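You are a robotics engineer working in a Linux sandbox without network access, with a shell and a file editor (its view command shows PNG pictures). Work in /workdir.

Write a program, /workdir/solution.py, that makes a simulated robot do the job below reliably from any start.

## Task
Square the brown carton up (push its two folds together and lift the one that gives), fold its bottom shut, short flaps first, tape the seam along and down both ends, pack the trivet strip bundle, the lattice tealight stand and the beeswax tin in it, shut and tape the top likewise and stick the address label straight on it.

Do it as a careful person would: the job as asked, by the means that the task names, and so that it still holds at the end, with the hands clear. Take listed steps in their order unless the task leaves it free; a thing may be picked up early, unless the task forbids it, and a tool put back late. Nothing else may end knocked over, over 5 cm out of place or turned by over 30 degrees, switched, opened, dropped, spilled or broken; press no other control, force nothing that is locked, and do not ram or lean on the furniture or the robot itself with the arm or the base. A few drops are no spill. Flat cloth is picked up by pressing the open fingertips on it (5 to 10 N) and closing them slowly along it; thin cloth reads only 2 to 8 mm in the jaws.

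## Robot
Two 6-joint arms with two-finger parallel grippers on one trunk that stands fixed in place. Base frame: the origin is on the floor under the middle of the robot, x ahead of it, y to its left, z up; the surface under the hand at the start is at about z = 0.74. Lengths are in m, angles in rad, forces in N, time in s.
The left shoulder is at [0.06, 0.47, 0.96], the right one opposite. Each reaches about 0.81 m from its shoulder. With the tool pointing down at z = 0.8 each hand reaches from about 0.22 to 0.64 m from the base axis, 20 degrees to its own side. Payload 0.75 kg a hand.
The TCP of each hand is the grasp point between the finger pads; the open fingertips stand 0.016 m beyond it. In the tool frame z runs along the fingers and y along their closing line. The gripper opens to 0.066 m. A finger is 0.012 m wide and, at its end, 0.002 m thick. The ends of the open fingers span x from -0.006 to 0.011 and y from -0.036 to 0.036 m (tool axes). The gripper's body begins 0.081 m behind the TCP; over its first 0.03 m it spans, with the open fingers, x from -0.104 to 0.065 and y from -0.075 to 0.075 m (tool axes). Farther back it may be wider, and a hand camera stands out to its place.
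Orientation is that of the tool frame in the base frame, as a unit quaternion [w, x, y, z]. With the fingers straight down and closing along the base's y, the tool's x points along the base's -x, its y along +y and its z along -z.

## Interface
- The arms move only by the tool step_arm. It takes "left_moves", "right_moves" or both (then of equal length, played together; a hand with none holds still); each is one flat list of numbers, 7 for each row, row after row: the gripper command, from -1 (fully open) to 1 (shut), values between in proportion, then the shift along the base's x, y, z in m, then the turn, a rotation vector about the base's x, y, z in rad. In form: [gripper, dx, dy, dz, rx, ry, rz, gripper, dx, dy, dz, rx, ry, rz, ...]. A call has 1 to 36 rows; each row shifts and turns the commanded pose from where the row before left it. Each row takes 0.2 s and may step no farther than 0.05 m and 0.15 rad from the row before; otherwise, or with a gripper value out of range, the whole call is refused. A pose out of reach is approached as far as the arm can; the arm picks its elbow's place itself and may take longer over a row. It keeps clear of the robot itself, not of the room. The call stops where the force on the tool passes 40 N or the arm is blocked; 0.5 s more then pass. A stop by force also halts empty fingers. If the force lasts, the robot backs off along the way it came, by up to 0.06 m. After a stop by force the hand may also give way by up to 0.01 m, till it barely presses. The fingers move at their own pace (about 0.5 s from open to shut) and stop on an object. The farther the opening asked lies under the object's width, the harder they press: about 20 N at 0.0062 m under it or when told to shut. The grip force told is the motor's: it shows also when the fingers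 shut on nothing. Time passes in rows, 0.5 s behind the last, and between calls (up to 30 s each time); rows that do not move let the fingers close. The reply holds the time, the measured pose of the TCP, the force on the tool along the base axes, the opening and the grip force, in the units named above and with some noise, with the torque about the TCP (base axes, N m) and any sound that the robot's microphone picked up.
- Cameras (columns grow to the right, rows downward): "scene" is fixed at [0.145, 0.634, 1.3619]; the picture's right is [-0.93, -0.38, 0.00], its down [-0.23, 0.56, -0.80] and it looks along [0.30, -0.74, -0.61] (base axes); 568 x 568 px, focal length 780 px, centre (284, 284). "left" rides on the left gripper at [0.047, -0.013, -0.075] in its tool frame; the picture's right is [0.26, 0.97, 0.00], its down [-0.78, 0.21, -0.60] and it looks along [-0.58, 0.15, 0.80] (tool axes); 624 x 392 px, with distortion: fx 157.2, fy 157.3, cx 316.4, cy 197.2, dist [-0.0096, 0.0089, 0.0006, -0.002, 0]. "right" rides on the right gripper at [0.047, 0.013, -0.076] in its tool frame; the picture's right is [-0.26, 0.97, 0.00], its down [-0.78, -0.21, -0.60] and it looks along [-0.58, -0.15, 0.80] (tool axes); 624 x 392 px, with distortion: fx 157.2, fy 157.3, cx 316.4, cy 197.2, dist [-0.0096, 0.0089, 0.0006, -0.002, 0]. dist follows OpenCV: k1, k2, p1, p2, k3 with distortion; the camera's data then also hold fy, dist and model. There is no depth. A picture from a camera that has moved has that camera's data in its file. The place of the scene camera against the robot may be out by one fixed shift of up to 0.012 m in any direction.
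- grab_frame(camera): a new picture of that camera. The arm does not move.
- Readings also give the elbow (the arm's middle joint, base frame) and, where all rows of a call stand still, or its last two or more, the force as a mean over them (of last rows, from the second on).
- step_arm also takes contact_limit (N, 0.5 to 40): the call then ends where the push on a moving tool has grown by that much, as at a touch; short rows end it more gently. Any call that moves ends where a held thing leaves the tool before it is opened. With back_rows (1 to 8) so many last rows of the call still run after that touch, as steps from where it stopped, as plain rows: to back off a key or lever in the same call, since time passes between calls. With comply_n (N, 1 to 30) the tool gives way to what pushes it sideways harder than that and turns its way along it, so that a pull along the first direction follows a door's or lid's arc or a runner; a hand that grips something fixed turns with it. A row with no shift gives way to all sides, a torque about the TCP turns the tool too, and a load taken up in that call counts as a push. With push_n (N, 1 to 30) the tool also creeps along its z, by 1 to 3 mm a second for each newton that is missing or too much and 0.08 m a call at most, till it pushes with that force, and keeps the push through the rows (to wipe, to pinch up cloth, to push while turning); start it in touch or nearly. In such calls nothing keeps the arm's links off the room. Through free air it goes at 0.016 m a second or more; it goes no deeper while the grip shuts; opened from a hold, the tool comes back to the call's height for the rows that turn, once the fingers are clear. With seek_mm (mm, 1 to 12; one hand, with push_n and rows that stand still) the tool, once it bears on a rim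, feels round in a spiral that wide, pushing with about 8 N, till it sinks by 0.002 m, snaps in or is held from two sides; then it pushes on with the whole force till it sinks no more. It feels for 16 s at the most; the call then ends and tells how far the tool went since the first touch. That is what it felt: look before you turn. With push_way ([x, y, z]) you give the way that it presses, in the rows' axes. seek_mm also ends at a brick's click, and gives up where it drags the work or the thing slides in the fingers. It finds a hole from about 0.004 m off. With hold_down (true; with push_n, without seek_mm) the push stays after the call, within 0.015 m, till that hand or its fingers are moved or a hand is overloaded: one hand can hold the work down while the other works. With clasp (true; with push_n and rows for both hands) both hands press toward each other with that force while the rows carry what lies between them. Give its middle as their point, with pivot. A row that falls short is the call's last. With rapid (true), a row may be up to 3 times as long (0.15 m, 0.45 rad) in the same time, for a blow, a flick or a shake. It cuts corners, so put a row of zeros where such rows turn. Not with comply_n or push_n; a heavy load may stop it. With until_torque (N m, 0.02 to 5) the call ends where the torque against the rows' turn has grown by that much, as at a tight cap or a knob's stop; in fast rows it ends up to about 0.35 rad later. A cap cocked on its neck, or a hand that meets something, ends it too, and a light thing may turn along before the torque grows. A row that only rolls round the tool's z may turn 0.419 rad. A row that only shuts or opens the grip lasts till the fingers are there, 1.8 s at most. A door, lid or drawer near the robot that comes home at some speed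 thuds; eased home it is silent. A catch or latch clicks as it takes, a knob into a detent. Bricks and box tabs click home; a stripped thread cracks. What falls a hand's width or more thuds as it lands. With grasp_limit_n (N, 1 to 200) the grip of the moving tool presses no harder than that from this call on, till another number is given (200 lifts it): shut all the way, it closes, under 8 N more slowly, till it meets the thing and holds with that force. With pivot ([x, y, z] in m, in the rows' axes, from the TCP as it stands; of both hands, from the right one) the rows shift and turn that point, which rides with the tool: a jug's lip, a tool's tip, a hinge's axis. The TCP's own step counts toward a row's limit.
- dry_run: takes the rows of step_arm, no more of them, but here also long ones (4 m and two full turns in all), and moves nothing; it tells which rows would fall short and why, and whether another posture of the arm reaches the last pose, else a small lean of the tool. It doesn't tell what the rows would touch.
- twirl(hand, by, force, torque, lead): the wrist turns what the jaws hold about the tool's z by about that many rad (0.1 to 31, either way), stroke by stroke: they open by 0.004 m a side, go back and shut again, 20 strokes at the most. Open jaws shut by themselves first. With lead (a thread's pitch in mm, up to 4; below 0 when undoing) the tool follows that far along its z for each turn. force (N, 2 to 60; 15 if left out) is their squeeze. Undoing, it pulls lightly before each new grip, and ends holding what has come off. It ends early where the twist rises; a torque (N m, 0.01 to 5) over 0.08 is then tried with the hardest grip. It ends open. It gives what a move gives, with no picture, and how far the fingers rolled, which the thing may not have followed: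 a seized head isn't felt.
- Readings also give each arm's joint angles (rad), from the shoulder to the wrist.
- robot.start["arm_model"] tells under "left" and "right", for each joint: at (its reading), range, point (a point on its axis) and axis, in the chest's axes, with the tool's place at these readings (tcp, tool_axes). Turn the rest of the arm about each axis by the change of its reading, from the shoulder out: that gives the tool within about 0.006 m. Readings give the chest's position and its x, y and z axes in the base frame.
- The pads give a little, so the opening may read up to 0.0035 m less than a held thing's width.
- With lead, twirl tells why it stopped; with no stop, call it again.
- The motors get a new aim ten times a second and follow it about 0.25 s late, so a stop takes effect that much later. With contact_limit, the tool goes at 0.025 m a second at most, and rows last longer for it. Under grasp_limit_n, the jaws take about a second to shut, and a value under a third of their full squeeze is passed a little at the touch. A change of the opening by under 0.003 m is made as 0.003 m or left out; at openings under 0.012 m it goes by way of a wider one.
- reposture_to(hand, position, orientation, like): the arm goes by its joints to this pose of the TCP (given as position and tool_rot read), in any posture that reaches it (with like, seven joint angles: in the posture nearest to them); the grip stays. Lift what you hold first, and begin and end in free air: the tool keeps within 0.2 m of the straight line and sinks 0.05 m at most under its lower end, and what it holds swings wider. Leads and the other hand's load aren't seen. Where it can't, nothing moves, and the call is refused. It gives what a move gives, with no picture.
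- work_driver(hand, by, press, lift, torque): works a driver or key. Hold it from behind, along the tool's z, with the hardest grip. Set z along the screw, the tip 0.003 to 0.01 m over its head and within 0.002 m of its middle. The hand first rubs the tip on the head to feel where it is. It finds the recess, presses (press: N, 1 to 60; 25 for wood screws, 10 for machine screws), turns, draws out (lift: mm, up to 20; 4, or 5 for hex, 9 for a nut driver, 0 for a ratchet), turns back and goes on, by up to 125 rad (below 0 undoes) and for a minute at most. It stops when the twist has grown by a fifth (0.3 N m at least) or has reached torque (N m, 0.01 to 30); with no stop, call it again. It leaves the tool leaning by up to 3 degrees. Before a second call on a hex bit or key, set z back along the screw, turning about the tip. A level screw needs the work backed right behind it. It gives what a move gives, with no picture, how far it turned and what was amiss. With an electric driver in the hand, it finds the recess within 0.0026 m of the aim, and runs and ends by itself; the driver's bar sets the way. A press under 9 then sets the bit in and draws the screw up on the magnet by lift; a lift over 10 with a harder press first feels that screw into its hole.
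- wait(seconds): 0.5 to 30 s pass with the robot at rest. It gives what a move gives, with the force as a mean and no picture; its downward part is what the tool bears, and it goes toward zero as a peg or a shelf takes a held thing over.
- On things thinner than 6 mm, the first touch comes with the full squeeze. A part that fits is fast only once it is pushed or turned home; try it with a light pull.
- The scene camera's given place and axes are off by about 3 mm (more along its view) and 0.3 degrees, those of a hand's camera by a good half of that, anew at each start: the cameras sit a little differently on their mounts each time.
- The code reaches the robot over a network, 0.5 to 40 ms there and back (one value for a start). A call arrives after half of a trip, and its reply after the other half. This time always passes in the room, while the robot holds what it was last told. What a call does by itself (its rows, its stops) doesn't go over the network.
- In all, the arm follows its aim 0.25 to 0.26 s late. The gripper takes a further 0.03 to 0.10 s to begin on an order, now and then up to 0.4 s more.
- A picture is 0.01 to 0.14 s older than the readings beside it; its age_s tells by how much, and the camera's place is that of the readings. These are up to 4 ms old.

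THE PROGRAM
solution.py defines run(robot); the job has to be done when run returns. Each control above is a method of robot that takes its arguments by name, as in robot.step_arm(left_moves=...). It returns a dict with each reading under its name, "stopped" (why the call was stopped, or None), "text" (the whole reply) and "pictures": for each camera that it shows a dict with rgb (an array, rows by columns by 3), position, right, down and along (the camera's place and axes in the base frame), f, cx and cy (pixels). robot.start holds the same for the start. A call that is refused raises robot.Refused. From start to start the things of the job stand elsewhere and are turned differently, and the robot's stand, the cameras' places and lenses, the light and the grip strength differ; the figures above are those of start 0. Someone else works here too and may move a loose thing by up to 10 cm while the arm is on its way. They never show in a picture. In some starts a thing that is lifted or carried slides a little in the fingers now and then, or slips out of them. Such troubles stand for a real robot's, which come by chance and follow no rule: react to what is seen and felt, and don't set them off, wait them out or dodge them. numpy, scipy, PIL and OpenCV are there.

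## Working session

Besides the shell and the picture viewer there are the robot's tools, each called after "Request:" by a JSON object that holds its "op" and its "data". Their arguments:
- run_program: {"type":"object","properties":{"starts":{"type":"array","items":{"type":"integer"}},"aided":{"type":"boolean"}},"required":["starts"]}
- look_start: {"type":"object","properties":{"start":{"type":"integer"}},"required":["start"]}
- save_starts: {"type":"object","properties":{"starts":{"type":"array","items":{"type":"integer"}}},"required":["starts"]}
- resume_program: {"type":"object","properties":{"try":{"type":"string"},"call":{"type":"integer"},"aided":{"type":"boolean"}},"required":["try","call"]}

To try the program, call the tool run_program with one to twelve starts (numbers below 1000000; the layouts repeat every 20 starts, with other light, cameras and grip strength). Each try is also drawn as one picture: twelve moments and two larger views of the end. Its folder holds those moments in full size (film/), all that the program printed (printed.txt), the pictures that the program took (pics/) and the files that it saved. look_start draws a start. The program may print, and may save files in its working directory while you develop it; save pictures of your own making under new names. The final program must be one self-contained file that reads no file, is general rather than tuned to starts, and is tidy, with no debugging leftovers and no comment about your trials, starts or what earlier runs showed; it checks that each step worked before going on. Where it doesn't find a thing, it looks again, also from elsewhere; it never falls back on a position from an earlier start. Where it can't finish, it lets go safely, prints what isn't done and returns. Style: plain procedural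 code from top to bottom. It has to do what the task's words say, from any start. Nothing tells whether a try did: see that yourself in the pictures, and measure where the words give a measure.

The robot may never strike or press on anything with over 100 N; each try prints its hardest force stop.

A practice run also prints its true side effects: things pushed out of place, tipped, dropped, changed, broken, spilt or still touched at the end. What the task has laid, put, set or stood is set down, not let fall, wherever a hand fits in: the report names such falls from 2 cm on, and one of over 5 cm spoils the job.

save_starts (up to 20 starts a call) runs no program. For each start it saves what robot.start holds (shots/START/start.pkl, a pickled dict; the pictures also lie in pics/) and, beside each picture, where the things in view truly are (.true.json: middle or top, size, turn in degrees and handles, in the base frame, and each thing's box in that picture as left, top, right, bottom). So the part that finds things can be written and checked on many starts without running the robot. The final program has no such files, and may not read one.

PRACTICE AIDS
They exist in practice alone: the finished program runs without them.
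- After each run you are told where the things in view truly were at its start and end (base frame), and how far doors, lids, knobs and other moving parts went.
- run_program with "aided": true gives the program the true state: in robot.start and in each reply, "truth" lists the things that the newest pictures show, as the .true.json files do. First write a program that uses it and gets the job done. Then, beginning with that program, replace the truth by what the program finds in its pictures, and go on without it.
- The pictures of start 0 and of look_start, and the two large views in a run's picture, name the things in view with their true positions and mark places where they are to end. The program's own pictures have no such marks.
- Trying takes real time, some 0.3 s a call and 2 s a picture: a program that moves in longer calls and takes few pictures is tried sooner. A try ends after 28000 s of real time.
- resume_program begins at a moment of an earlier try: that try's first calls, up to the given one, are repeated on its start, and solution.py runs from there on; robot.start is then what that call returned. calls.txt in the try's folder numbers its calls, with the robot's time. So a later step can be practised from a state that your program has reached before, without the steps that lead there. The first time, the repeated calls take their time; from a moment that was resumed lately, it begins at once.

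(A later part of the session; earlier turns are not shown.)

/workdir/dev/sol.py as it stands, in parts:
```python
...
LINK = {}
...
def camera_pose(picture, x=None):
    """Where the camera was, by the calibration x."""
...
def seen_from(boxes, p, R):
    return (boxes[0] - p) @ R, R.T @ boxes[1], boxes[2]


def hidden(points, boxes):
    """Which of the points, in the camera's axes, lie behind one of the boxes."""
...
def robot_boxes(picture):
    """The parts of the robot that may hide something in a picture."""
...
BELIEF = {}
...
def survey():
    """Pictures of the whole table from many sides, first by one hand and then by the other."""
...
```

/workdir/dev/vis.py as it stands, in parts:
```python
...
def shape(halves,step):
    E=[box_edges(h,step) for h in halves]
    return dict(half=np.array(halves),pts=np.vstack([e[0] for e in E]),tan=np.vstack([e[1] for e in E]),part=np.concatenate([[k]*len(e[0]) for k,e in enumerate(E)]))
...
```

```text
truly, at the end (base frame, m): trivet strip bundle middle [0.332, 0.172, 0.749], turned 73.0 degrees; brown carton inside top [0.328, -0.173, 0.813], turned -118.0 degrees; lattice tealight stand middle [0.528, -0.091, 0.76], turned 83.0 degrees; beeswax tin middle [0.304, 0.017, 0.75], turned 30.0 degrees; address label middle [0.515, 0.091, 0.815], turned -73.0 degrees; red tape gun middle [0.374, -0.551, 0.769], turned 10.0 degrees; brown carton right top flap middle [0.36, -0.387, 0.744], turned to -0.0 degrees (shut 90.0, open 0.0); brown carton back top flap middle [0.38, -0.357, 0.751], turned to 0.0 degrees (shut 90.0, open 0.0); brown carton right wall middle [0.287, -0.349, 0.744], turned to 2.0 degrees (shut 90.0, open 0.0); brown carton back wall middle [0.303, -0.317, 0.751], turned to 178.0 degrees (shut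 90.0, open 0.0); label feeder middle [0.54, 0.098, 0.777], turned -73.0 degrees; brown carton back bottom flap middle [0.227, -0.277, 0.751], turned to 0.0 degrees (shut 90.0, open 0.0); brown carton front top flap middle [0.444, -0.233, 0.742], turned to 0.0 degrees (shut 90.0, open 0.0); brown carton left top flap middle [0.457, -0.2, 0.748], turned to 0.0 degrees (shut 90.0, open 0.0)
truly, parts that move: brown carton left wall turns from 90 (shut) to 0 (open) degrees: 2 at the start, 2 to 2 on the way, 2 at the end; brown carton back wall turns from 90 (shut) to 0 (open) degrees: 178 at the start, 178 to 178 on the way, 178 at the end; brown carton front bottom flap turns from 90 (shut) to 0 (open) degrees: 0 at the start, 0 to 0 on the way, 0 at the end; brown carton left bottom flap turns from 90 (shut) to 0 (open) degrees: 0 at the start, 0 to 0 on the way, 0 at the end; brown carton left top flap turns from 90 (shut) to 0 (open) degrees: 0 at the start, 0 to 0 on the way, 0 at the end; brown carton front top flap turns from 90 (shut) to 0 (open) degrees: 0 at the start, 0 to 0 on the way, 0 at the end; brown carton back bottom flap turns from 90 (shut) to 0 (open) degrees: 0 at the start, 0 to 0 on the way, 0 at the end; brown carton back top flap turns from 90 (shut) to 0 (open) degrees: 0 at the start, 0 to 0 on the way, 0 at the end

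start 36: the program ran to its end; ended at 55 s after 28 calls; force stops 0; side effects: none; picture: runs/065_start36/film.png
truly, at the start (base frame, m): trivet strip bundle middle [0.352, -0.036, 0.749], turned 100.0 degrees; brown carton inside top [0.392, -0.248, 0.813], turned -90.0 degrees; lattice tealight stand middle [0.453, -0.083, 0.76], turned -161.0 degrees; beeswax tin middle [0.267, -0.069, 0.75], turned 131.0 degrees; address label middle [0.5, 0.076, 0.815], turned -108.0 degrees; brown carton back wall middle [0.437, -0.388, 0.751], turned to 178.0 degrees (shut 90.0, open 0.0); brown carton back top flap middle [0.523, -0.388, 0.751], turned to 0.0 degrees (shut 90.0, open 0.0); brown carton back bottom flap middle [0.35, -0.388, 0.751], turned to 0.0 degrees (shut 90.0, open 0.0); brown carton left wall middle [0.437, -0.213, 0.748], turned to 2.0 degrees (shut 90.0, open 0.0); brown carton front top flap middle [0.523, -0.248, 0.742], turned to 0.0 degrees (shut 90.0, open 0.0); brown carton front bottom flap middle [0.35, -0.248, 0.742], turned to 0.0 degrees (shut 90.0, open 0.0); brown carton left top flap middle [0.519, -0.213, 0.748], turned to 0.0 degrees (shut 90.0, open 0.0); brown carton left bottom flap middle [0.354, -0.213, 0.748], turned to 0.0 degrees (shut 90.0, open 0.0); leaflet middle [0.702, -0.293, 0.873], turned -87.0 degrees; red tape gun middle [0.387, -0.615, 0.769], turned 6.0 degrees; label feeder middle [0.525, 0.068, 0.777], turned -108.0 degrees
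truly, at the end (base frame, m): brown carton middle [0.437, -0.248, 0.742], turned -90.0 degrees; trivet strip bundle middle [0.352, -0.036, 0.749], turned 100.0 degrees; brown carton inside top [0.392, -0.248, 0.813], turned -90.0 degrees; lattice tealight stand middle [0.453, -0.083, 0.76], turned -161.0 degrees; beeswax tin middle [0.267, -0.069, 0.75], turned 131.0 degrees; address label middle [0.5, 0.076, 0.815], turned -108.0 degrees; red tape gun middle [0.387, -0.615, 0.769], turned 6.0 degrees; brown carton back bottom flap middle [0.35, -0.388, 0.751], turned to 0.0 degrees (shut 90.0, open 0.0); brown carton back wall middle [0.437, -0.388, 0.751], turned to 178.0 degrees (shut 90.0, open 0.0); brown carton back top flap middle [0.523, -0.388, 0.751], turned to 0.0 degrees (shut 90.0, open 0.0); label feeder middle [0.525, 0.068, 0.777], turned -108.0 degrees; brown carton front bottom flap middle [0.35, -0.248, 0.742], turned to 0.0 degrees (shut 90.0, open 0.0); brown carton front top flap middle [0.523, -0.248, 0.742], turned to 0.0 degrees (shut 90.0, open 0.0); brown carton left bottom flap middle [0.354, -0.213, 0.748], turned to 0.0 degrees (shut 90.0, open 0.0); brown carton left wall middle [0.437, -0.213, 0.748], turned to 2.0 degrees (shut 90.0, open 0.0); leaflet middle [0.702, -0.293, 0.873], turned -87.0 degrees
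truly, parts that move: brown carton back wall turns from 90 (shut) to 0 (open) degrees: 178 at the start, 178 to 178 on the way, 178 at the end; brown carton back top flap turns from 90 (shut) to 0 (open) degrees: 0 at the start, 0 to 0 on the way, 0 at the end; brown carton back bottom flap turns from 90 (shut) to 0 (open) degrees: 0 at the start, 0 to 0 on the way, 0 at the end; brown carton left wall turns from 90 (shut) to 0 (open) degrees: 2 at the start, 2 to 2 on the way, 2 at the end; brown carton front top flap turns from 90 (shut) to 0 (open) degrees: 0 at the start, 0 to 0 on the way, 0 at the end; brown carton front bottom flap turns from 90 (shut) to 0 (open) degrees: 0 at the start, 0 to 0 on the way, 0 at the end; brown carton left top flap turns from 90 (shut) to 0 (open) degrees: 0 at the start, 0 to 0 on the way, 0 at the end; brown carton left bottom flap turns from 90 (shut) to 0 (open) degrees: 0 at the start, 0 to 0 on the way, 0 at the end

start 37: the program ran to its end; ended at 54 s after 28 calls; force stops 0; side effects: none; picture: runs/065_start37/film.png
truly, at the start (base frame, m): brown carton middle [0.425, -0.236, 0.742], turned -100.0 degrees; trivet strip bundle middle [0.381, -0.039, 0.749], turned 165.0 degrees; brown carton inside top [0.381, -0.228, 0.813], turned -100.0 degrees; lattice tealight stand middle [0.28, 0.053, 0.76], turned 52.0 degrees; beeswax tin middle [0.517, -0.075, 0.75], turned -5.0 degrees; address label middle [0.529, 0.077, 0.815], turned -65.0 degrees; brown carton back top flap middle [0.485, -0.389, 0.751], turned to 0.0 degrees (shut 90.0, open 0.0); brown carton back wall middle [0.4, -0.373, 0.751], turned to 178.0 degrees (shut 90.0, open 0.0); brown carton right top flap middle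 [0.475, -0.423, 0.744], turned to -0.0 degrees (shut 90.0, open 0.0); brown carton right wall middle [0.393, -0.408, 0.744], turned to 2.0 degrees (shut 90.0, open 0.0); label feeder middle [0.552, 0.088, 0.777], turned -65.0 degrees; brown carton back bottom flap middle [0.315, -0.358, 0.751], turned to 0.0 degrees (shut 90.0, open 0.0); brown carton right bottom flap middle [0.312, -0.393, 0.744], turned to -0.0 degrees (shut 90.0, open 0.0); brown carton front top flap middle [0.51, -0.251, 0.742], turned to 0.0 degrees (shut 90.0, open 0.0); red tape gun middle [0.381, -0.575, 0.769], turned 7.0 degrees; leaflet middle [0.706, -0.312, 0.873], turned -94.0 degrees
truly, at the end (base frame, m): brown carton middle [0.425, -0.236, 0.742], turned -100.0 degrees; trivet strip bundle middle [0.381, -0.039, 0.749], turned 165.0 degrees; brown carton inside top [0.381, -0.228, 0.813], turned -100.0 degrees; lattice tealight stand middle [0.28, 0.053, 0.76], turned 52.0 degrees; beeswax tin middle [0.517, -0.075, 0.75], turned -5.0 degrees; address label middle [0.529, 0.077, 0.815], turned -65.0 degrees; red tape gun middle [0.381, -0.575, 0.769], turned 7.0 degrees; brown carton right wall middle [0.393, -0.408, 0.744], turned to 2.0 degrees (shut 90.0, open 0.0); brown carton right top flap middle [0.475, -0.423, 0.744], turned to -0.0 degrees (shut 90.0, open 0.0); brown carton back wall middle [0.4, -0.373, 0.751], turned to 178.0 degrees (shut 90.0, open 0.0); brown carton back top flap middle [0.485, -0.389, 0.751], turned to 0.0 degrees (shut 90.0, open 0.0); brown carton right bottom flap middle [0.312, -0.393, 0.744], turned to -0.0 degrees (shut 90.0, open 0.0); brown carton back bottom flap middle [0.315, -0.358, 0.751], turned to 0.0 degrees (shut 90.0, open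 0.0); label feeder middle [0.552, 0.088, 0.777], turned -65.0 degrees; brown carton front top flap middle [0.51, -0.251, 0.742], turned to 0.0 degrees (shut 90.0, open 0.0); leaflet middle [0.706, -0.312, 0.873], turned -94.0 degrees
truly, parts that move: brown carton back top flap turns from 90 (shut) to 0 (open) degrees: 0 at the start, 0 to 0 on the way, 0 at the end; brown carton back wall turns from 90 (shut) to 0 (open) degrees: 178 at the start, 178 to 178 on the way, 178 at the end; brown carton right top flap turns from 90 (shut) to 0 (open) degrees: -0 at the start, -0 to -0 on the way, -0 at the end; brown carton right wall turns from 90 (shut) to 0 (open) degrees: 2 at the start, 2 to 2 on the way, 2 at the end; brown carton back bottom flap turns from 90 (shut) to 0 (open) degrees: 0 at the start, 0 to 0 on the way, 0 at the end; brown carton right bottom flap turns from 90 (shut) to 0 (open) degrees: -0 at the start, -0 to -0 on the way, -0 at the end; brown carton front top flap turns from 90 (shut) to 0 (open) degrees: 0 at the start, 0 to 0 on the way, 0 at the end; brown carton front bottom flap turns from 90 (shut) to 0 (open) degrees: 0 at the start, 0 to 0 on the way, 0 at the end
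```

```bash
cd /workdir
cat > dev/sv.py <<'E'
import sys; sys.path.insert(0,'/workdir/dev')
from w import *
class Fake:
    def __init__(s,p): s.p=p
    def grab_frame(s,camera): p=s.p; return {'pictures':{camera:dict(rgb=p['rgb'],position=p['place'],right=p['axes'][:,0],down=p['axes'][:,1],along=p['axes'][:,2],f=p['focal'][0],fy=p['focal'][1],cx=p['centre'][0],cy=p['centre'][1],dist=p['lens'])}}
def fatten(p):
    keep=dict(LINK); rj,op=sol.read_joints,sol.opening; sol.read_joints=lambda h:p['joints'][h]; sol.opening=lambda h:p['gaps'][h]; LINK['robot']=Fake(p); c=sol.call; sol.call=lambda n,**k:LINK['robot'].grab_frame(**k)
    import w; q=w._take(p['name']); sol.read_joints,sol.opening,sol.call=rj,op,c; LINK.update(keep); return {**p,**q}
def load(d,f='survey.pkl'):
    P=[fatten(p) for p in pickle.load(open(d+'/'+f,'rb'))]; T={}
    for p in P: T.update(p['truth'])
    return P,T
RUNS=sorted(glob.glob('/workdir/runs/065_*'))
def reset(): BELIEF.update(x=np.zeros(45),P=np.zeros((45,45)),axes=np.eye(3))
def robot_mask(p):
    H,W=p['rgb'].shape[:2]; u,v=np.meshgrid(np.arange(0,W,2),np.arange(0,H,2)); P=np.stack([(u-p['centre'][0])/p['focal'][0],(v-p['centre'][1])/p['focal'][1],1+0*u],-1).reshape(-1,3)*2
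    return cv2.resize(hidden(P,seen_from(robot_boxes(p),*camera_pose(p))).reshape(u.shape).astype('u1'),(W,H),interpolation=0)
def sheet(ims,cols,f='/tmp/m.png',scale=1):
    h=max(i.shape[0] for i in ims); w=max(i.shape[1] for i in ims); ims=[np.pad(i,((0,h-i.shape[0]),(0,w-i.shape[1]),(0,0))) for i in ims]
    while len(ims)%cols: ims.append(ims[0]*0)
    m=np.vstack([np.hstack(ims[i:i+cols]) for i in range(0,len(ims),cols)]); cv2.imwrite(f,cv2.resize(m,None,fx=scale,fy=scale,interpolation=cv2.INTER_AREA if scale<1 else cv2.INTER_CUBIC)[...,::-1])
if __name__=='__main__':
    reset(); P,T=load(RUNS[3]); ims=[]
    for p in P:
        if p['name']=='scene': continue
        im=p['rgb'].copy(); cv2.drawContours(im,cv2.findContours(robot_mask(p),1,1)[0],-1,(0,255,0)); ims.append(im)
    sheet(ims,3)
E
python3 dev/sv.py
```

```text
(no output)
```

View /tmp/m.png

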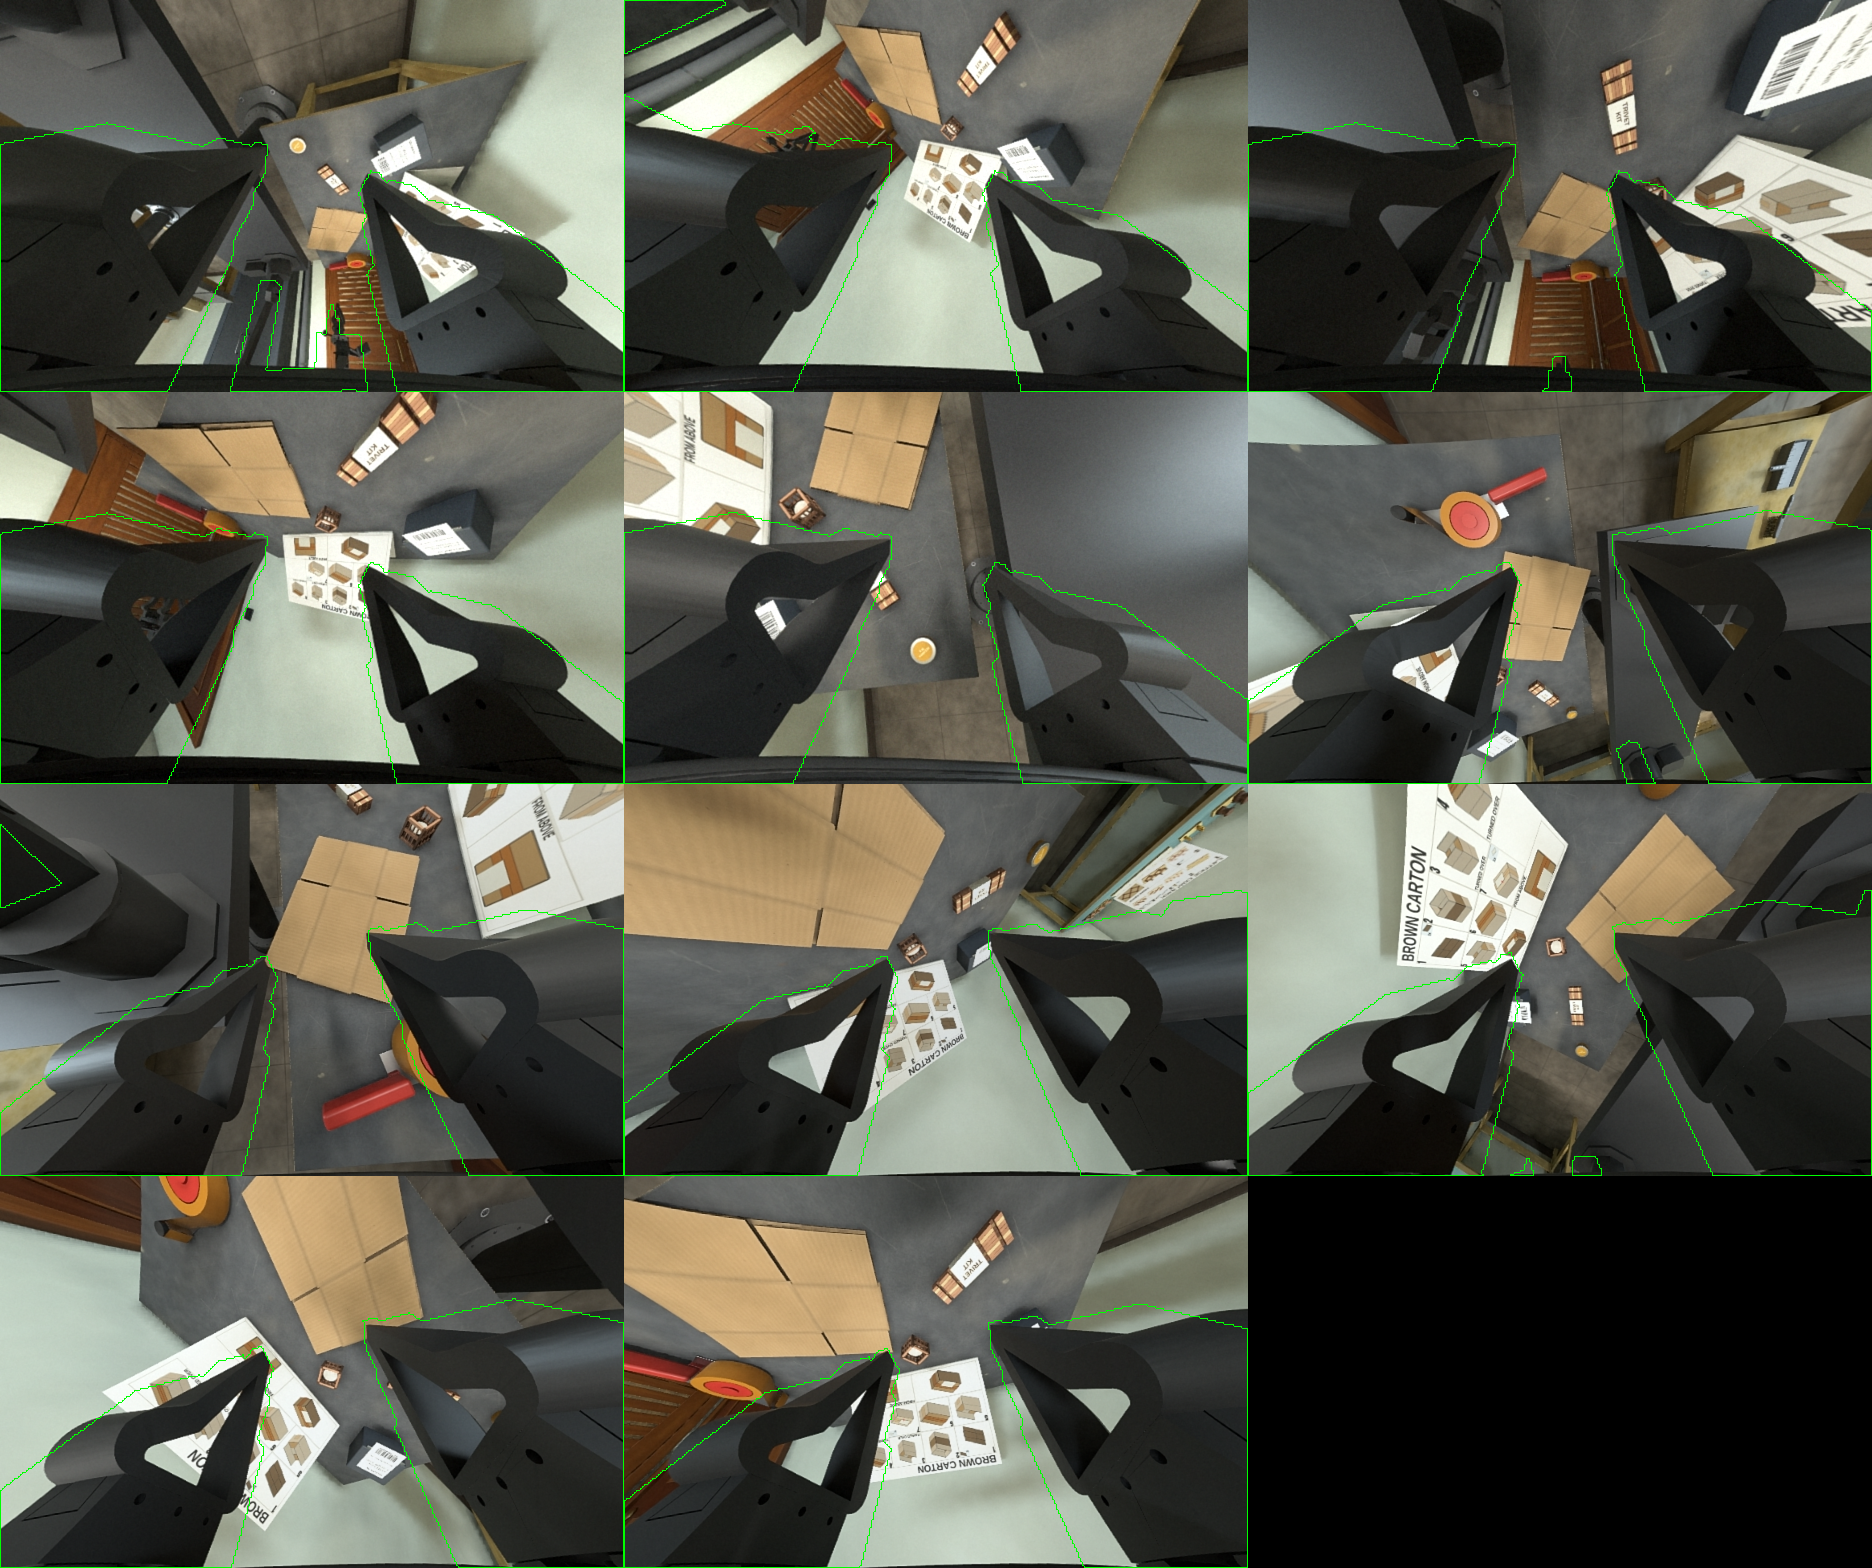

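```bash
cd /workdir; ls; ls dev dev/src; wc -l dev/src/*.py; cat dev/build; cat dev/w.py; cat dev/sv.py
```

```text
dev
pics
runs
shots
solution.py
start0
dev:
__pycache__
box.py
build
cal.py
cal2.py
cal3.py
cal4.py
cal5.py
crop.py
dry
fric.py
kin.py
lib0.py
lib1.py
lib2.py
looks.py
looks2.py
maps.py
mont.py
ov.py
p
plot.py
pnp.py
pp
sol.py
src
st.py
stack.py
sv.py
top.py
truth.py
vis.py
w.py

dev/src:
a_geometry.py
b_arm.py
c_vision.py
d_find.py
z_run.py
   81 dev/src/a_geometry.py
  303 dev/src/b_arm.py
  298 dev/src/c_vision.py
   27 dev/src/d_find.py
    6 dev/src/z_run.py
  715 total
#!/bin/bash
cat /workdir/dev/src/*.py > /workdir/dev/sol.py
"""dev wrapper around sol.py: counts calls, keeps truth, saves/restores state"""
import sys, pickle, glob, os, traceback, time
sys.path.insert(0,'/workdir/dev')
import numpy as np
import sol
from sol import *
import box
np.set_printoptions(precision=4,suppress=True,linewidth=170)
D={'n':0,'T':{},'new':{},'pics':[]}
STATE=[k for k in ('ARM','BELIEF','THING') if hasattr(sol,k)]
_call=sol.call; _take=sol.take
def dcall(name,**kw):
    D['n']+=1; r=_call(name,**kw)
    if name=='grab_frame' and r.get('truth') is not None: D['new']={t['name']:t for t in r['truth']}; D['T'].update(D['new'])
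    if r.get('heard') and D.get('loud',1): print('      heard',D['n'],r['heard'])
    if r.get('stopped') or 'out of reach' in r.get('text','') or 'would meet' in r.get('text',''): print('   STOP',D['n'],name,r.get('stopped'),[l[:160] for l in r['text'].split('\n') if 'reach' in l or 'meet' in l])
    snap(); return r
def dtake(name):
    p=_take(name); p['truth']=D['new']; p['n']=D['n']; return p
sol.call=call=dcall; sol.take=take=dtake
def snap():
    if D.get('dry'): return
    with open('states.pkl','ab') as f: pickle.dump(dict(n=D['n'],T=D['T'],reading={k:v for k,v in LINK['reading'].items() if k not in('pictures','truth','arm_model')},**{k:getattr(sol,k) for k in STATE}),f)
def states(run,start='*'):
    o={}
    with open(glob.glob(f'/workdir/runs/{run:03d}_start{start}')[0]+'/states.pkl','rb') as f:
        while True:
            try: s=pickle.load(f)
            except EOFError: return o
            o[s['n']]=s
def restore(robot,run,n,start='*'):
    s=states(run,start)[n]; D.update(n=n,T=s['T']); LINK.update(robot=robot,reading=s['reading'])
    for k in STATE: getattr(sol,k).clear(); getattr(sol,k).update(s.get(k,{}))
def mark(name): snap(); print('MARK',name,'call',D['n'],'t',LINK['reading']['time_s'])
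def slim(p): return {k:v for k,v in p.items() if k not in('light','warmth','card')}
def guard(f):
    def run(robot):
        try: f(robot)
        except Exception as e:
            print('ABORT',repr(e)[:200],[(t.name,t.lineno) for t in traceback.extract_tb(e.__traceback__)][1:])
        if not D.get('dry'): snap(); print('.\n'*3+' '*3000)
    return run
import sys; sys.path.insert(0,'/workdir/dev')
from w import *
class Fake:
    def __init__(s,p): s.p=p
    def grab_frame(s,camera): p=s.p; return {'pictures':{camera:dict(rgb=p['rgb'],position=p['place'],right=p['axes'][:,0],down=p['axes'][:,1],along=p['axes'][:,2],f=p['focal'][0],fy=p['focal'][1],cx=p['centre'][0],cy=p['centre'][1],dist=p['lens'])}}
def fatten(p):
    keep=dict(LINK); rj,op=sol.read_joints,sol.opening; sol.read_joints=lambda h:p['joints'][h]; sol.opening=lambda h:p['gaps'][h]; LINK['robot']=Fake(p); c=sol.call; sol.call=lambda n,**k:LINK['robot'].grab_frame(**k)
    import w; q=w._take(p['name']); sol.read_joints,sol.opening,sol.call=rj,op,c; LINK.update(keep); return {**p,**q}
def load(d,f='survey.pkl'):
    P=[fatten(p) for p in pickle.load(open(d+'/'+f,'rb'))]; T={}
    for p in P: T.update(p['truth'])
    return P,T
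RUNS=sorted(glob.glob('/workdir/runs/065_*'))
def reset(): BELIEF.update(x=np.zeros(45),P=np.zeros((45,45)),axes=np.eye(3))
def robot_mask(p):
    H,W=p['rgb'].shape[:2]; u,v=np.meshgrid(np.arange(0,W,2),np.arange(0,H,2)); P=np.stack([(u-p['centre'][0])/p['focal'][0],(v-p['centre'][1])/p['focal'][1],1+0*u],-1).reshape(-1,3)*2
    return cv2.resize(hidden(P,seen_from(robot_boxes(p),*camera_pose(p))).reshape(u.shape).astype('u1'),(W,H),interpolation=0)
def sheet(ims,cols,f='/tmp/m.png',scale=1):
    h=max(i.shape[0] for i in ims); w=max(i.shape[1] for i in ims); ims=[np.pad(i,((0,h-i.shape[0]),(0,w-i.shape[1]),(0,0))) for i in ims]
    while len(ims)%cols: ims.append(ims[0]*0)
    m=np.vstack([np.hstack(ims[i:i+cols]) for i in range(0,len(ims),cols)]); cv2.imwrite(f,cv2.resize(m,None,fx=scale,fy=scale,interpolation=cv2.INTER_AREA if scale<1 else cv2.INTER_CUBIC)[...,::-1])
if __name__=='__main__':
    reset(); P,T=load(RUNS[3]); ims=[]
    for p in P:
        if p['name']=='scene': continue
        im=p['rgb'].copy(); cv2.drawContours(im,cv2.findContours(robot_mask(p),1,1)[0],-1,(0,255,0)); ims.append(im)
    sheet(ims,3)
```

```bash
cd /workdir; cat dev/src/a_geometry.py dev/src/b_arm.py
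```

```text
"""Erects a carton, tapes its bottom, packs three goods, tapes its top and labels it.

The program first calibrates both arms and all cameras on the flat carton. From then on it
fits a model of the carton to the edges in its pictures before and after every step.
Lengths are in m, forces in N, joint angles in rad and all other angles in degrees.
"""
import itertools

import cv2
import numpy as np
from scipy.ndimage import maximum_filter1d
from scipy.spatial.transform import Rotation

X, Y, Z = np.eye(3)
NIL = np.zeros(3)
TABLE = 0.74


# ---------------------------------------------------------------- geometry

def vec(*values):
    return np.array(values, float)


def unit(v):
    return v / np.linalg.norm(v)


def level(v):
    return v * vec(1, 1, 0)


def cos(angle):
    return np.cos(np.radians(angle))


def sin(angle):
    return np.sin(np.radians(angle))


def wrap(angle, period=360):
    return (angle + period / 2) % period - period / 2


def heading(v):
    return np.degrees(np.arctan2(v[1], v[0]))


def compass(angle):
    return vec(cos(angle), sin(angle), 0)


def rotation(vector):
    return cv2.Rodrigues(np.asarray(vector, float))[0]


def about(axis, angle):
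    return rotation(np.radians(angle) * axis)


def turn_between(a, b):
    """The rotation vector, in rad, that takes the axes a to the axes b."""
    return Rotation.from_matrix(b @ a.T).as_rotvec()


def frame(z, x):
    """Axes with the given z whose x lies as near to the given x as it can."""
    z = unit(z)
    y = unit(np.cross(z, x))
    return np.column_stack([np.cross(y, z), y, z])


def blend(a, b, t):
    """The pose that lies the share t of the way from pose a to pose b."""
    return a[0] + t * (b[0] - a[0]), rotation(t * turn_between(a[1], b[1])) @ a[1]


def shares(n):
    return np.linspace(0, 1, max(int(np.ceil(n)), 1) + 1)[1:]


# ---------------------------------------------------------------- arm model

HANDS = ("left", "right")
SIDE = {"left": 1, "right": -1}
SHOULDER = {"left": vec(0.06, 0.47, 0.96), "right": vec(0.06, -0.47, 0.96)}
JOINT_SIGN = {"left": vec(-1, 1, 1, -1, 1, -1), "right": vec(1, 1, 1, 1, 1, 1)}
LINKS = ((Z, NIL), (Y, vec(0.0595, 0, 0.3)), (Y, 0.2 * Z), (Z, 0.1 * Z), (Y, 0.1 * Z), (Z, 0.1 * Z))
LOWEST = vec(-3.0, -1.78, 0.07, -2.98, -1.78, -2.95)
HIGHEST = vec(3.0, 1.19, 3.07, 2.98, 2.15, 2.95)
STIFFNESS = vec(80, 160, 160, 50, 80, 20)
FRICTION = vec(0.006, 0.0095, 0.008, 0.004, 0.003, 0.005)
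SAG = vec(0, -0.016, -0.008, 0, 0, 0)
HOME = {"left": vec(-0.7, -0.1, 1.75), "right": vec(-0.1, -0.2, 1.85)}
OPEN = 0.066
TIP = 0.016


def chain(hand, q):
    """The tool's pose at the joint angles q, and a point and the axis of each joint."""
    p, R = SHOULDER[hand], np.eye(3)
    points, axes = [], []
    for angle, (axis, link) in zip(q, LINKS):
        points.append(p)
        axes.append(R @ axis)
        R = R @ rotation(angle * axis)
        p = p + R @ link
    return p, R, np.array(points), np.array(axes)


def forward(hand, q):
    return chain(hand, q)[:2]


def jacobian(hand, q):
    p, _, points, axes = chain(hand, q)
    return np.cross(axes, p - points).T


def postures(hand, p, R):
    """The joint angles that reach a pose, one set for each way of bending the wrist."""
    wrist = p - 0.2 * R[:, 2] - SHOULDER[hand]
    upper, offset = np.hypot(0.0595, 0.3), np.arctan2(0.0595, 0.3)
    bend = (wrist @ wrist - upper ** 2 - 0.09) / (0.6 * upper)
    if abs(bend) > 0.985:
        return []
    bend = np.arccos(bend)
    q1 = np.arctan2(wrist[1], wrist[0])
    q2 = np.arccos(unit(wrist)[2]) - np.arctan2(0.3 * np.sin(bend), upper + 0.3 * np.cos(bend))
    M = (rotation(q1 * Z) @ rotation((q2 + bend) * Y)).T @ R
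    return [vec(q1, q2 - offset, bend + offset, np.arctan2(s * M[1, 2], s * M[0, 2]),
                s * np.arccos(np.clip(M[2, 2], -1, 1)), np.arctan2(s * M[2, 1], -s * M[2, 0]))
            for s in (1, -1)]


def inverse(hand, p, R, near):
    """The joint angles for a pose that carry on from the posture near, or None."""
    found = [q for q in postures(hand, p, R) if q[4] * near[4] >= 0]
    return near + wrap(found[0] - near, 2 * np.pi) if found else None


def leeway(hand, poses, q):
    """How far the joints stay from their limits along the poses, from the posture q on."""
    least = np.inf
    for p, R, *_ in poses:
        q = inverse(hand, p, R, q)
        if q is None:
            return -np.inf
        least = min(least, *(q - LOWEST), *(HIGHEST - q), abs(q[4]) - 0.1)
    return least


def best_posture(hand, poses):
    """The posture at the first pose that serves best for all of them, with its merit."""
    rated = [(min(leeway(hand, poses, q), 0.3) + 0.02 * np.sign(q[4]), q)
             for q in postures(hand, *poses[0][:2])]
    return max(rated, key=lambda r: r[0], default=(-np.inf, None))


def tip_at(point, R):
    """The pose that puts the ends of the fingers at a point."""
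    return point - TIP * R[:, 2], R


# ---------------------------------------------------------------- moving
# An aim is (position, axes, opening, push); what is left out or None stays as it is, except
# that the push goes back to zero. Aims are true poses: the joints' zero errors, sag and
# friction are made up for, and a push is made by commanding the soft joints past the aim.

LINK = {}
ARM = {}


def call(name, **arguments):
    reply = getattr(LINK["robot"], name)(**arguments)
    if "left_position" in reply:
        LINK["reading"] = reply
    return reply


def read_pose(hand):
    w, x, y, z = LINK["reading"][hand + "_tool_rot"]
    return vec(*LINK["reading"][hand + "_position"]), Rotation.from_quat([x, y, z, w]).as_matrix()


def read_joints(hand):
    q = np.delete(LINK["reading"][hand + "_joint angles"], 2) * JOINT_SIGN[hand]
    J = jacobian(hand, q)
    error = read_pose(hand)[0] - forward(hand, q)[0]
    return q + J.T @ np.linalg.solve(J @ J.T + 1e-3 * np.eye(3), error)


def joints(hand):
    return read_joints(hand) + BELIEF["x"][ZERO[hand]]


def pose(hand):
    return forward(hand, joints(hand))


def fingertips(hand):
    p, R = pose(hand)
    return p + TIP * R[:, 2]


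def opening(hand):
    return LINK["reading"][hand + "_finger_gap"]


def adopt(hand):
    """Takes the place where the hand has come to rest as its aim."""
    p, R = pose(hand)
    ARM[hand].update(p=p, R=R, q=joints(hand), push=NIL, way=np.zeros(6), sent=read_pose(hand))


def send(commands, **options):
    """Plays lists of commanded (position, axes, opening), cut into rows that are allowed."""
    rows = {hand: [] for hand in commands}
    for step in zip(*commands.values()):
        ends = [(ARM[hand]["sent"], end) for hand, end in zip(commands, step)]
        count = max(max(np.linalg.norm(b[0] - a[0]) / 0.049,
                        np.linalg.norm(turn_between(a[1], b[1])) / 0.148) for a, b in ends)
        count = len(shares(count))
        for hand, (a, b) in zip(commands, ends):
            row = [1 - 2 * b[2] / OPEN, *(b[0] - a[0]) / count, *turn_between(a[1], b[1]) / count]
            rows[hand] += [row] * count
            ARM[hand]["sent"] = b[:2]
    for first in range(0, len(rows[hand]), 36):
        moves = {h + "_moves": np.ravel(r[first:first + 36]).tolist() for h, r in rows.items()}
        reply = call("step_arm", **moves, **options)
        if reply["stopped"] or "out of reach" in reply["text"] or "would meet" in reply["text"]:
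            for hand in commands:
                adopt(hand)
            raise RuntimeError(f"a move was cut short ({reply['stopped'] or 'no room'})")
    return reply


def command(hand):
    """The pose to command so that the hand truly gets to its aim and pushes as wanted."""
    arm = ARM[hand]
    q = arm["q"] - BELIEF["x"][ZERO[hand]] + arm["bias"] + FRICTION * arm["way"]
    return *forward(hand, q + jacobian(hand, arm["q"]).T @ arm["push"] / STIFFNESS), arm["gap"]


def follow(paths, free=True, **options):
    """Plays lists of (joint angles, opening, push). In free air the arms' sag is learnt."""
    count = max(map(len, paths.values()))
    before = {hand: joints(hand) for hand in paths}
    commands = {hand: [] for hand in paths}
    for hand, path in paths.items():
        arm = ARM[hand]
        for q, gap, push in path + path[-1:] * (count - len(path)):
            arm.update(way=np.clip(arm["way"] + (q - arm["q"]) / 0.002, -1, 1), q=q, gap=gap, push=push)
            commands[hand].append(command(hand))
        arm["p"], arm["R"] = forward(hand, q)
    reply = send(commands, **options)
    for hand in paths:
        arm, q = ARM[hand], joints(hand)
        if free and not arm["push"].any():
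            moved = np.abs(q - before[hand]) > 0.004
            arm["bias"] = arm["bias"] + 0.5 * np.clip(arm["q"] - q, -0.02, 0.02) * moved
    return reply


def complete(hand, aim):
    arm = ARM[hand]
    given = itertools.zip_longest(aim, (arm["p"], arm["R"], arm["gap"], NIL))
    return tuple(usual if value is None else value for value, usual in given)


def play(paths, **options):
    """Moves the hands through lists of aims, one row for each."""
    steps = {hand: [] for hand in paths}
    for hand, aims in paths.items():
        q = ARM[hand]["q"]
        for p, R, gap, push in (complete(hand, aim) for aim in aims):
            q = inverse(hand, p, R, q)
            if q is None or (q < LOWEST - 0.03).any() or (q > HIGHEST + 0.03).any():
                raise RuntimeError(f"the {hand} hand cannot reach {p.round(2)}")
            steps[hand].append((q, gap, push))
    return follow(steps, **options)


def go(aims, step=0.03, still=0, **options):
    """Moves the hands in straight lines, by at most step a row, then rests for some rows."""
    ends = {hand: (complete(hand, (None, None, None, ARM[hand]["push"])), complete(hand, aim))
            for hand, aim in aims.items()}
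    count = max(max(np.linalg.norm(b[0] - a[0]) / step, np.linalg.norm(b[3] - a[3]) / 5,
                    np.linalg.norm(turn_between(a[1], b[1])) / 0.12) for a, b in ends.values())
    times = [*shares(count)] + [1] * still
    return play({hand: [(*blend(a, b, t), b[2], a[3] + t * (b[3] - a[3])) for t in times]
                 for hand, (a, b) in ends.items()}, **options)


def shift(offsets, **options):
    return go({hand: (ARM[hand]["p"] + offset,) for hand, offset in offsets.items()}, **options)


def settle(*hands, within=0.001, weights=1):
    """Takes out what is left of the hands' errors in free air."""
    for _ in range(3):
        commands = {}
        for hand in hands:
            arm = ARM[hand]
            error = (arm["p"] - pose(hand)[0]) * weights
            if np.abs(error).max() > within:
                J = jacobian(hand, arm["q"])[:, :3]
                change = np.r_[J.T @ np.linalg.solve(J @ J.T + 1e-3 * np.eye(3), error), NIL]
                change *= np.abs(change) > 0.001
                way = np.where(change, np.sign(change), arm["way"])
                arm.update(bias=arm["bias"] + change - 0.15 * FRICTION * (way - arm["way"]), way=way)
                commands[hand] = [command(hand)]
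        if not commands:
            return
        send(commands)


def spring(hand):
    """The stiffness of the hand at its aim, in N/m."""
    J = jacobian(hand, ARM[hand]["q"])
    return np.linalg.inv(J / STIFFNESS @ J.T)


def track(aims, limit, **options):
    """Goes on against a load, pushing as hard as the last step showed to be needed."""
    pushing = {}
    for hand, aim in aims.items():
        push = ARM[hand]["push"] + 0.8 * spring(hand) @ (ARM[hand]["p"] - pose(hand)[0])
        pushing[hand] = (*complete(hand, aim)[:3], push * limit / max(np.linalg.norm(push), limit))
    return go(pushing, free=False, **options)


def reposture(hand, q):
    """Sends a hand in free air to a posture close by, which also renews its commanded pose."""
    arm = ARM[hand]
    arm.update(q=q, push=NIL, way=np.zeros(6))
    arm["p"], arm["R"] = forward(hand, q)
    arm["sent"] = p, R = command(hand)[:2]
    call("reposture_to", hand=hand, position=p.tolist(),
         orientation=np.roll(Rotation.from_matrix(R).as_quat(), 1).tolist(),
         like=np.insert(q * JOINT_SIGN[hand], 2, 0).tolist())


def swing(goals, gaps=None, pace=0.14):
    """Moves the arms by their joints through lists of postures."""
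    paths = {}
    for hand, stops in goals.items():
        gap = (gaps or {}).get(hand, ARM[hand]["gap"])
        paths[hand] = [(a + t * (b - a), gap, NIL) for a, b in zip([ARM[hand]["q"]] + stops, stops)
                       for t in shares(np.abs((b - a) * vec(1.5, 1.5, 1.5, 1, 1, 1)).max() / pace)]
    follow(paths)


def at_home(hand, q):
    return np.r_[HOME[hand], q[3:]]


def travel(goals, gaps=None, pace=0.14):
    """Takes the arms to new postures by way of their high places, where the wrists turn."""
    stops = {hand: [at_home(hand, ARM[hand]["q"])] for hand in goals}
    for hand, q in goals.items():
        if q[4] * ARM[hand]["q"][4] < 0:
            straight = at_home(hand, (q + ARM[hand]["q"]) / 2)
            straight[4] = -0.2 * np.sign(q[4])
            swing({hand: stops[hand] + [straight]}, pace=pace)
            reposture(hand, straight * vec(1, 1, 1, 1, -1, 1))
            stops[hand] = []
    swing({hand: stops[hand] + [at_home(hand, q), q] for hand, q in goals.items()}, gaps, pace)


def reach(plans, **options):
    """Travels to the first aim of each hand's plan, in a posture that suits the whole plan."""
    goals = {}
    for hand, aims in plans.items():
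        merit, goals[hand] = best_posture(hand, aims)
        if merit < -0.05:
            raise RuntimeError(f"the {hand} hand cannot work at {aims[0][0].round(2)}")
    travel(goals, {hand: complete(hand, aims[0])[2] for hand, aims in plans.items()}, **options)


def go_home(*hands):
    swing({hand: [at_home(hand, ARM[hand]["q"])] for hand in hands})
```

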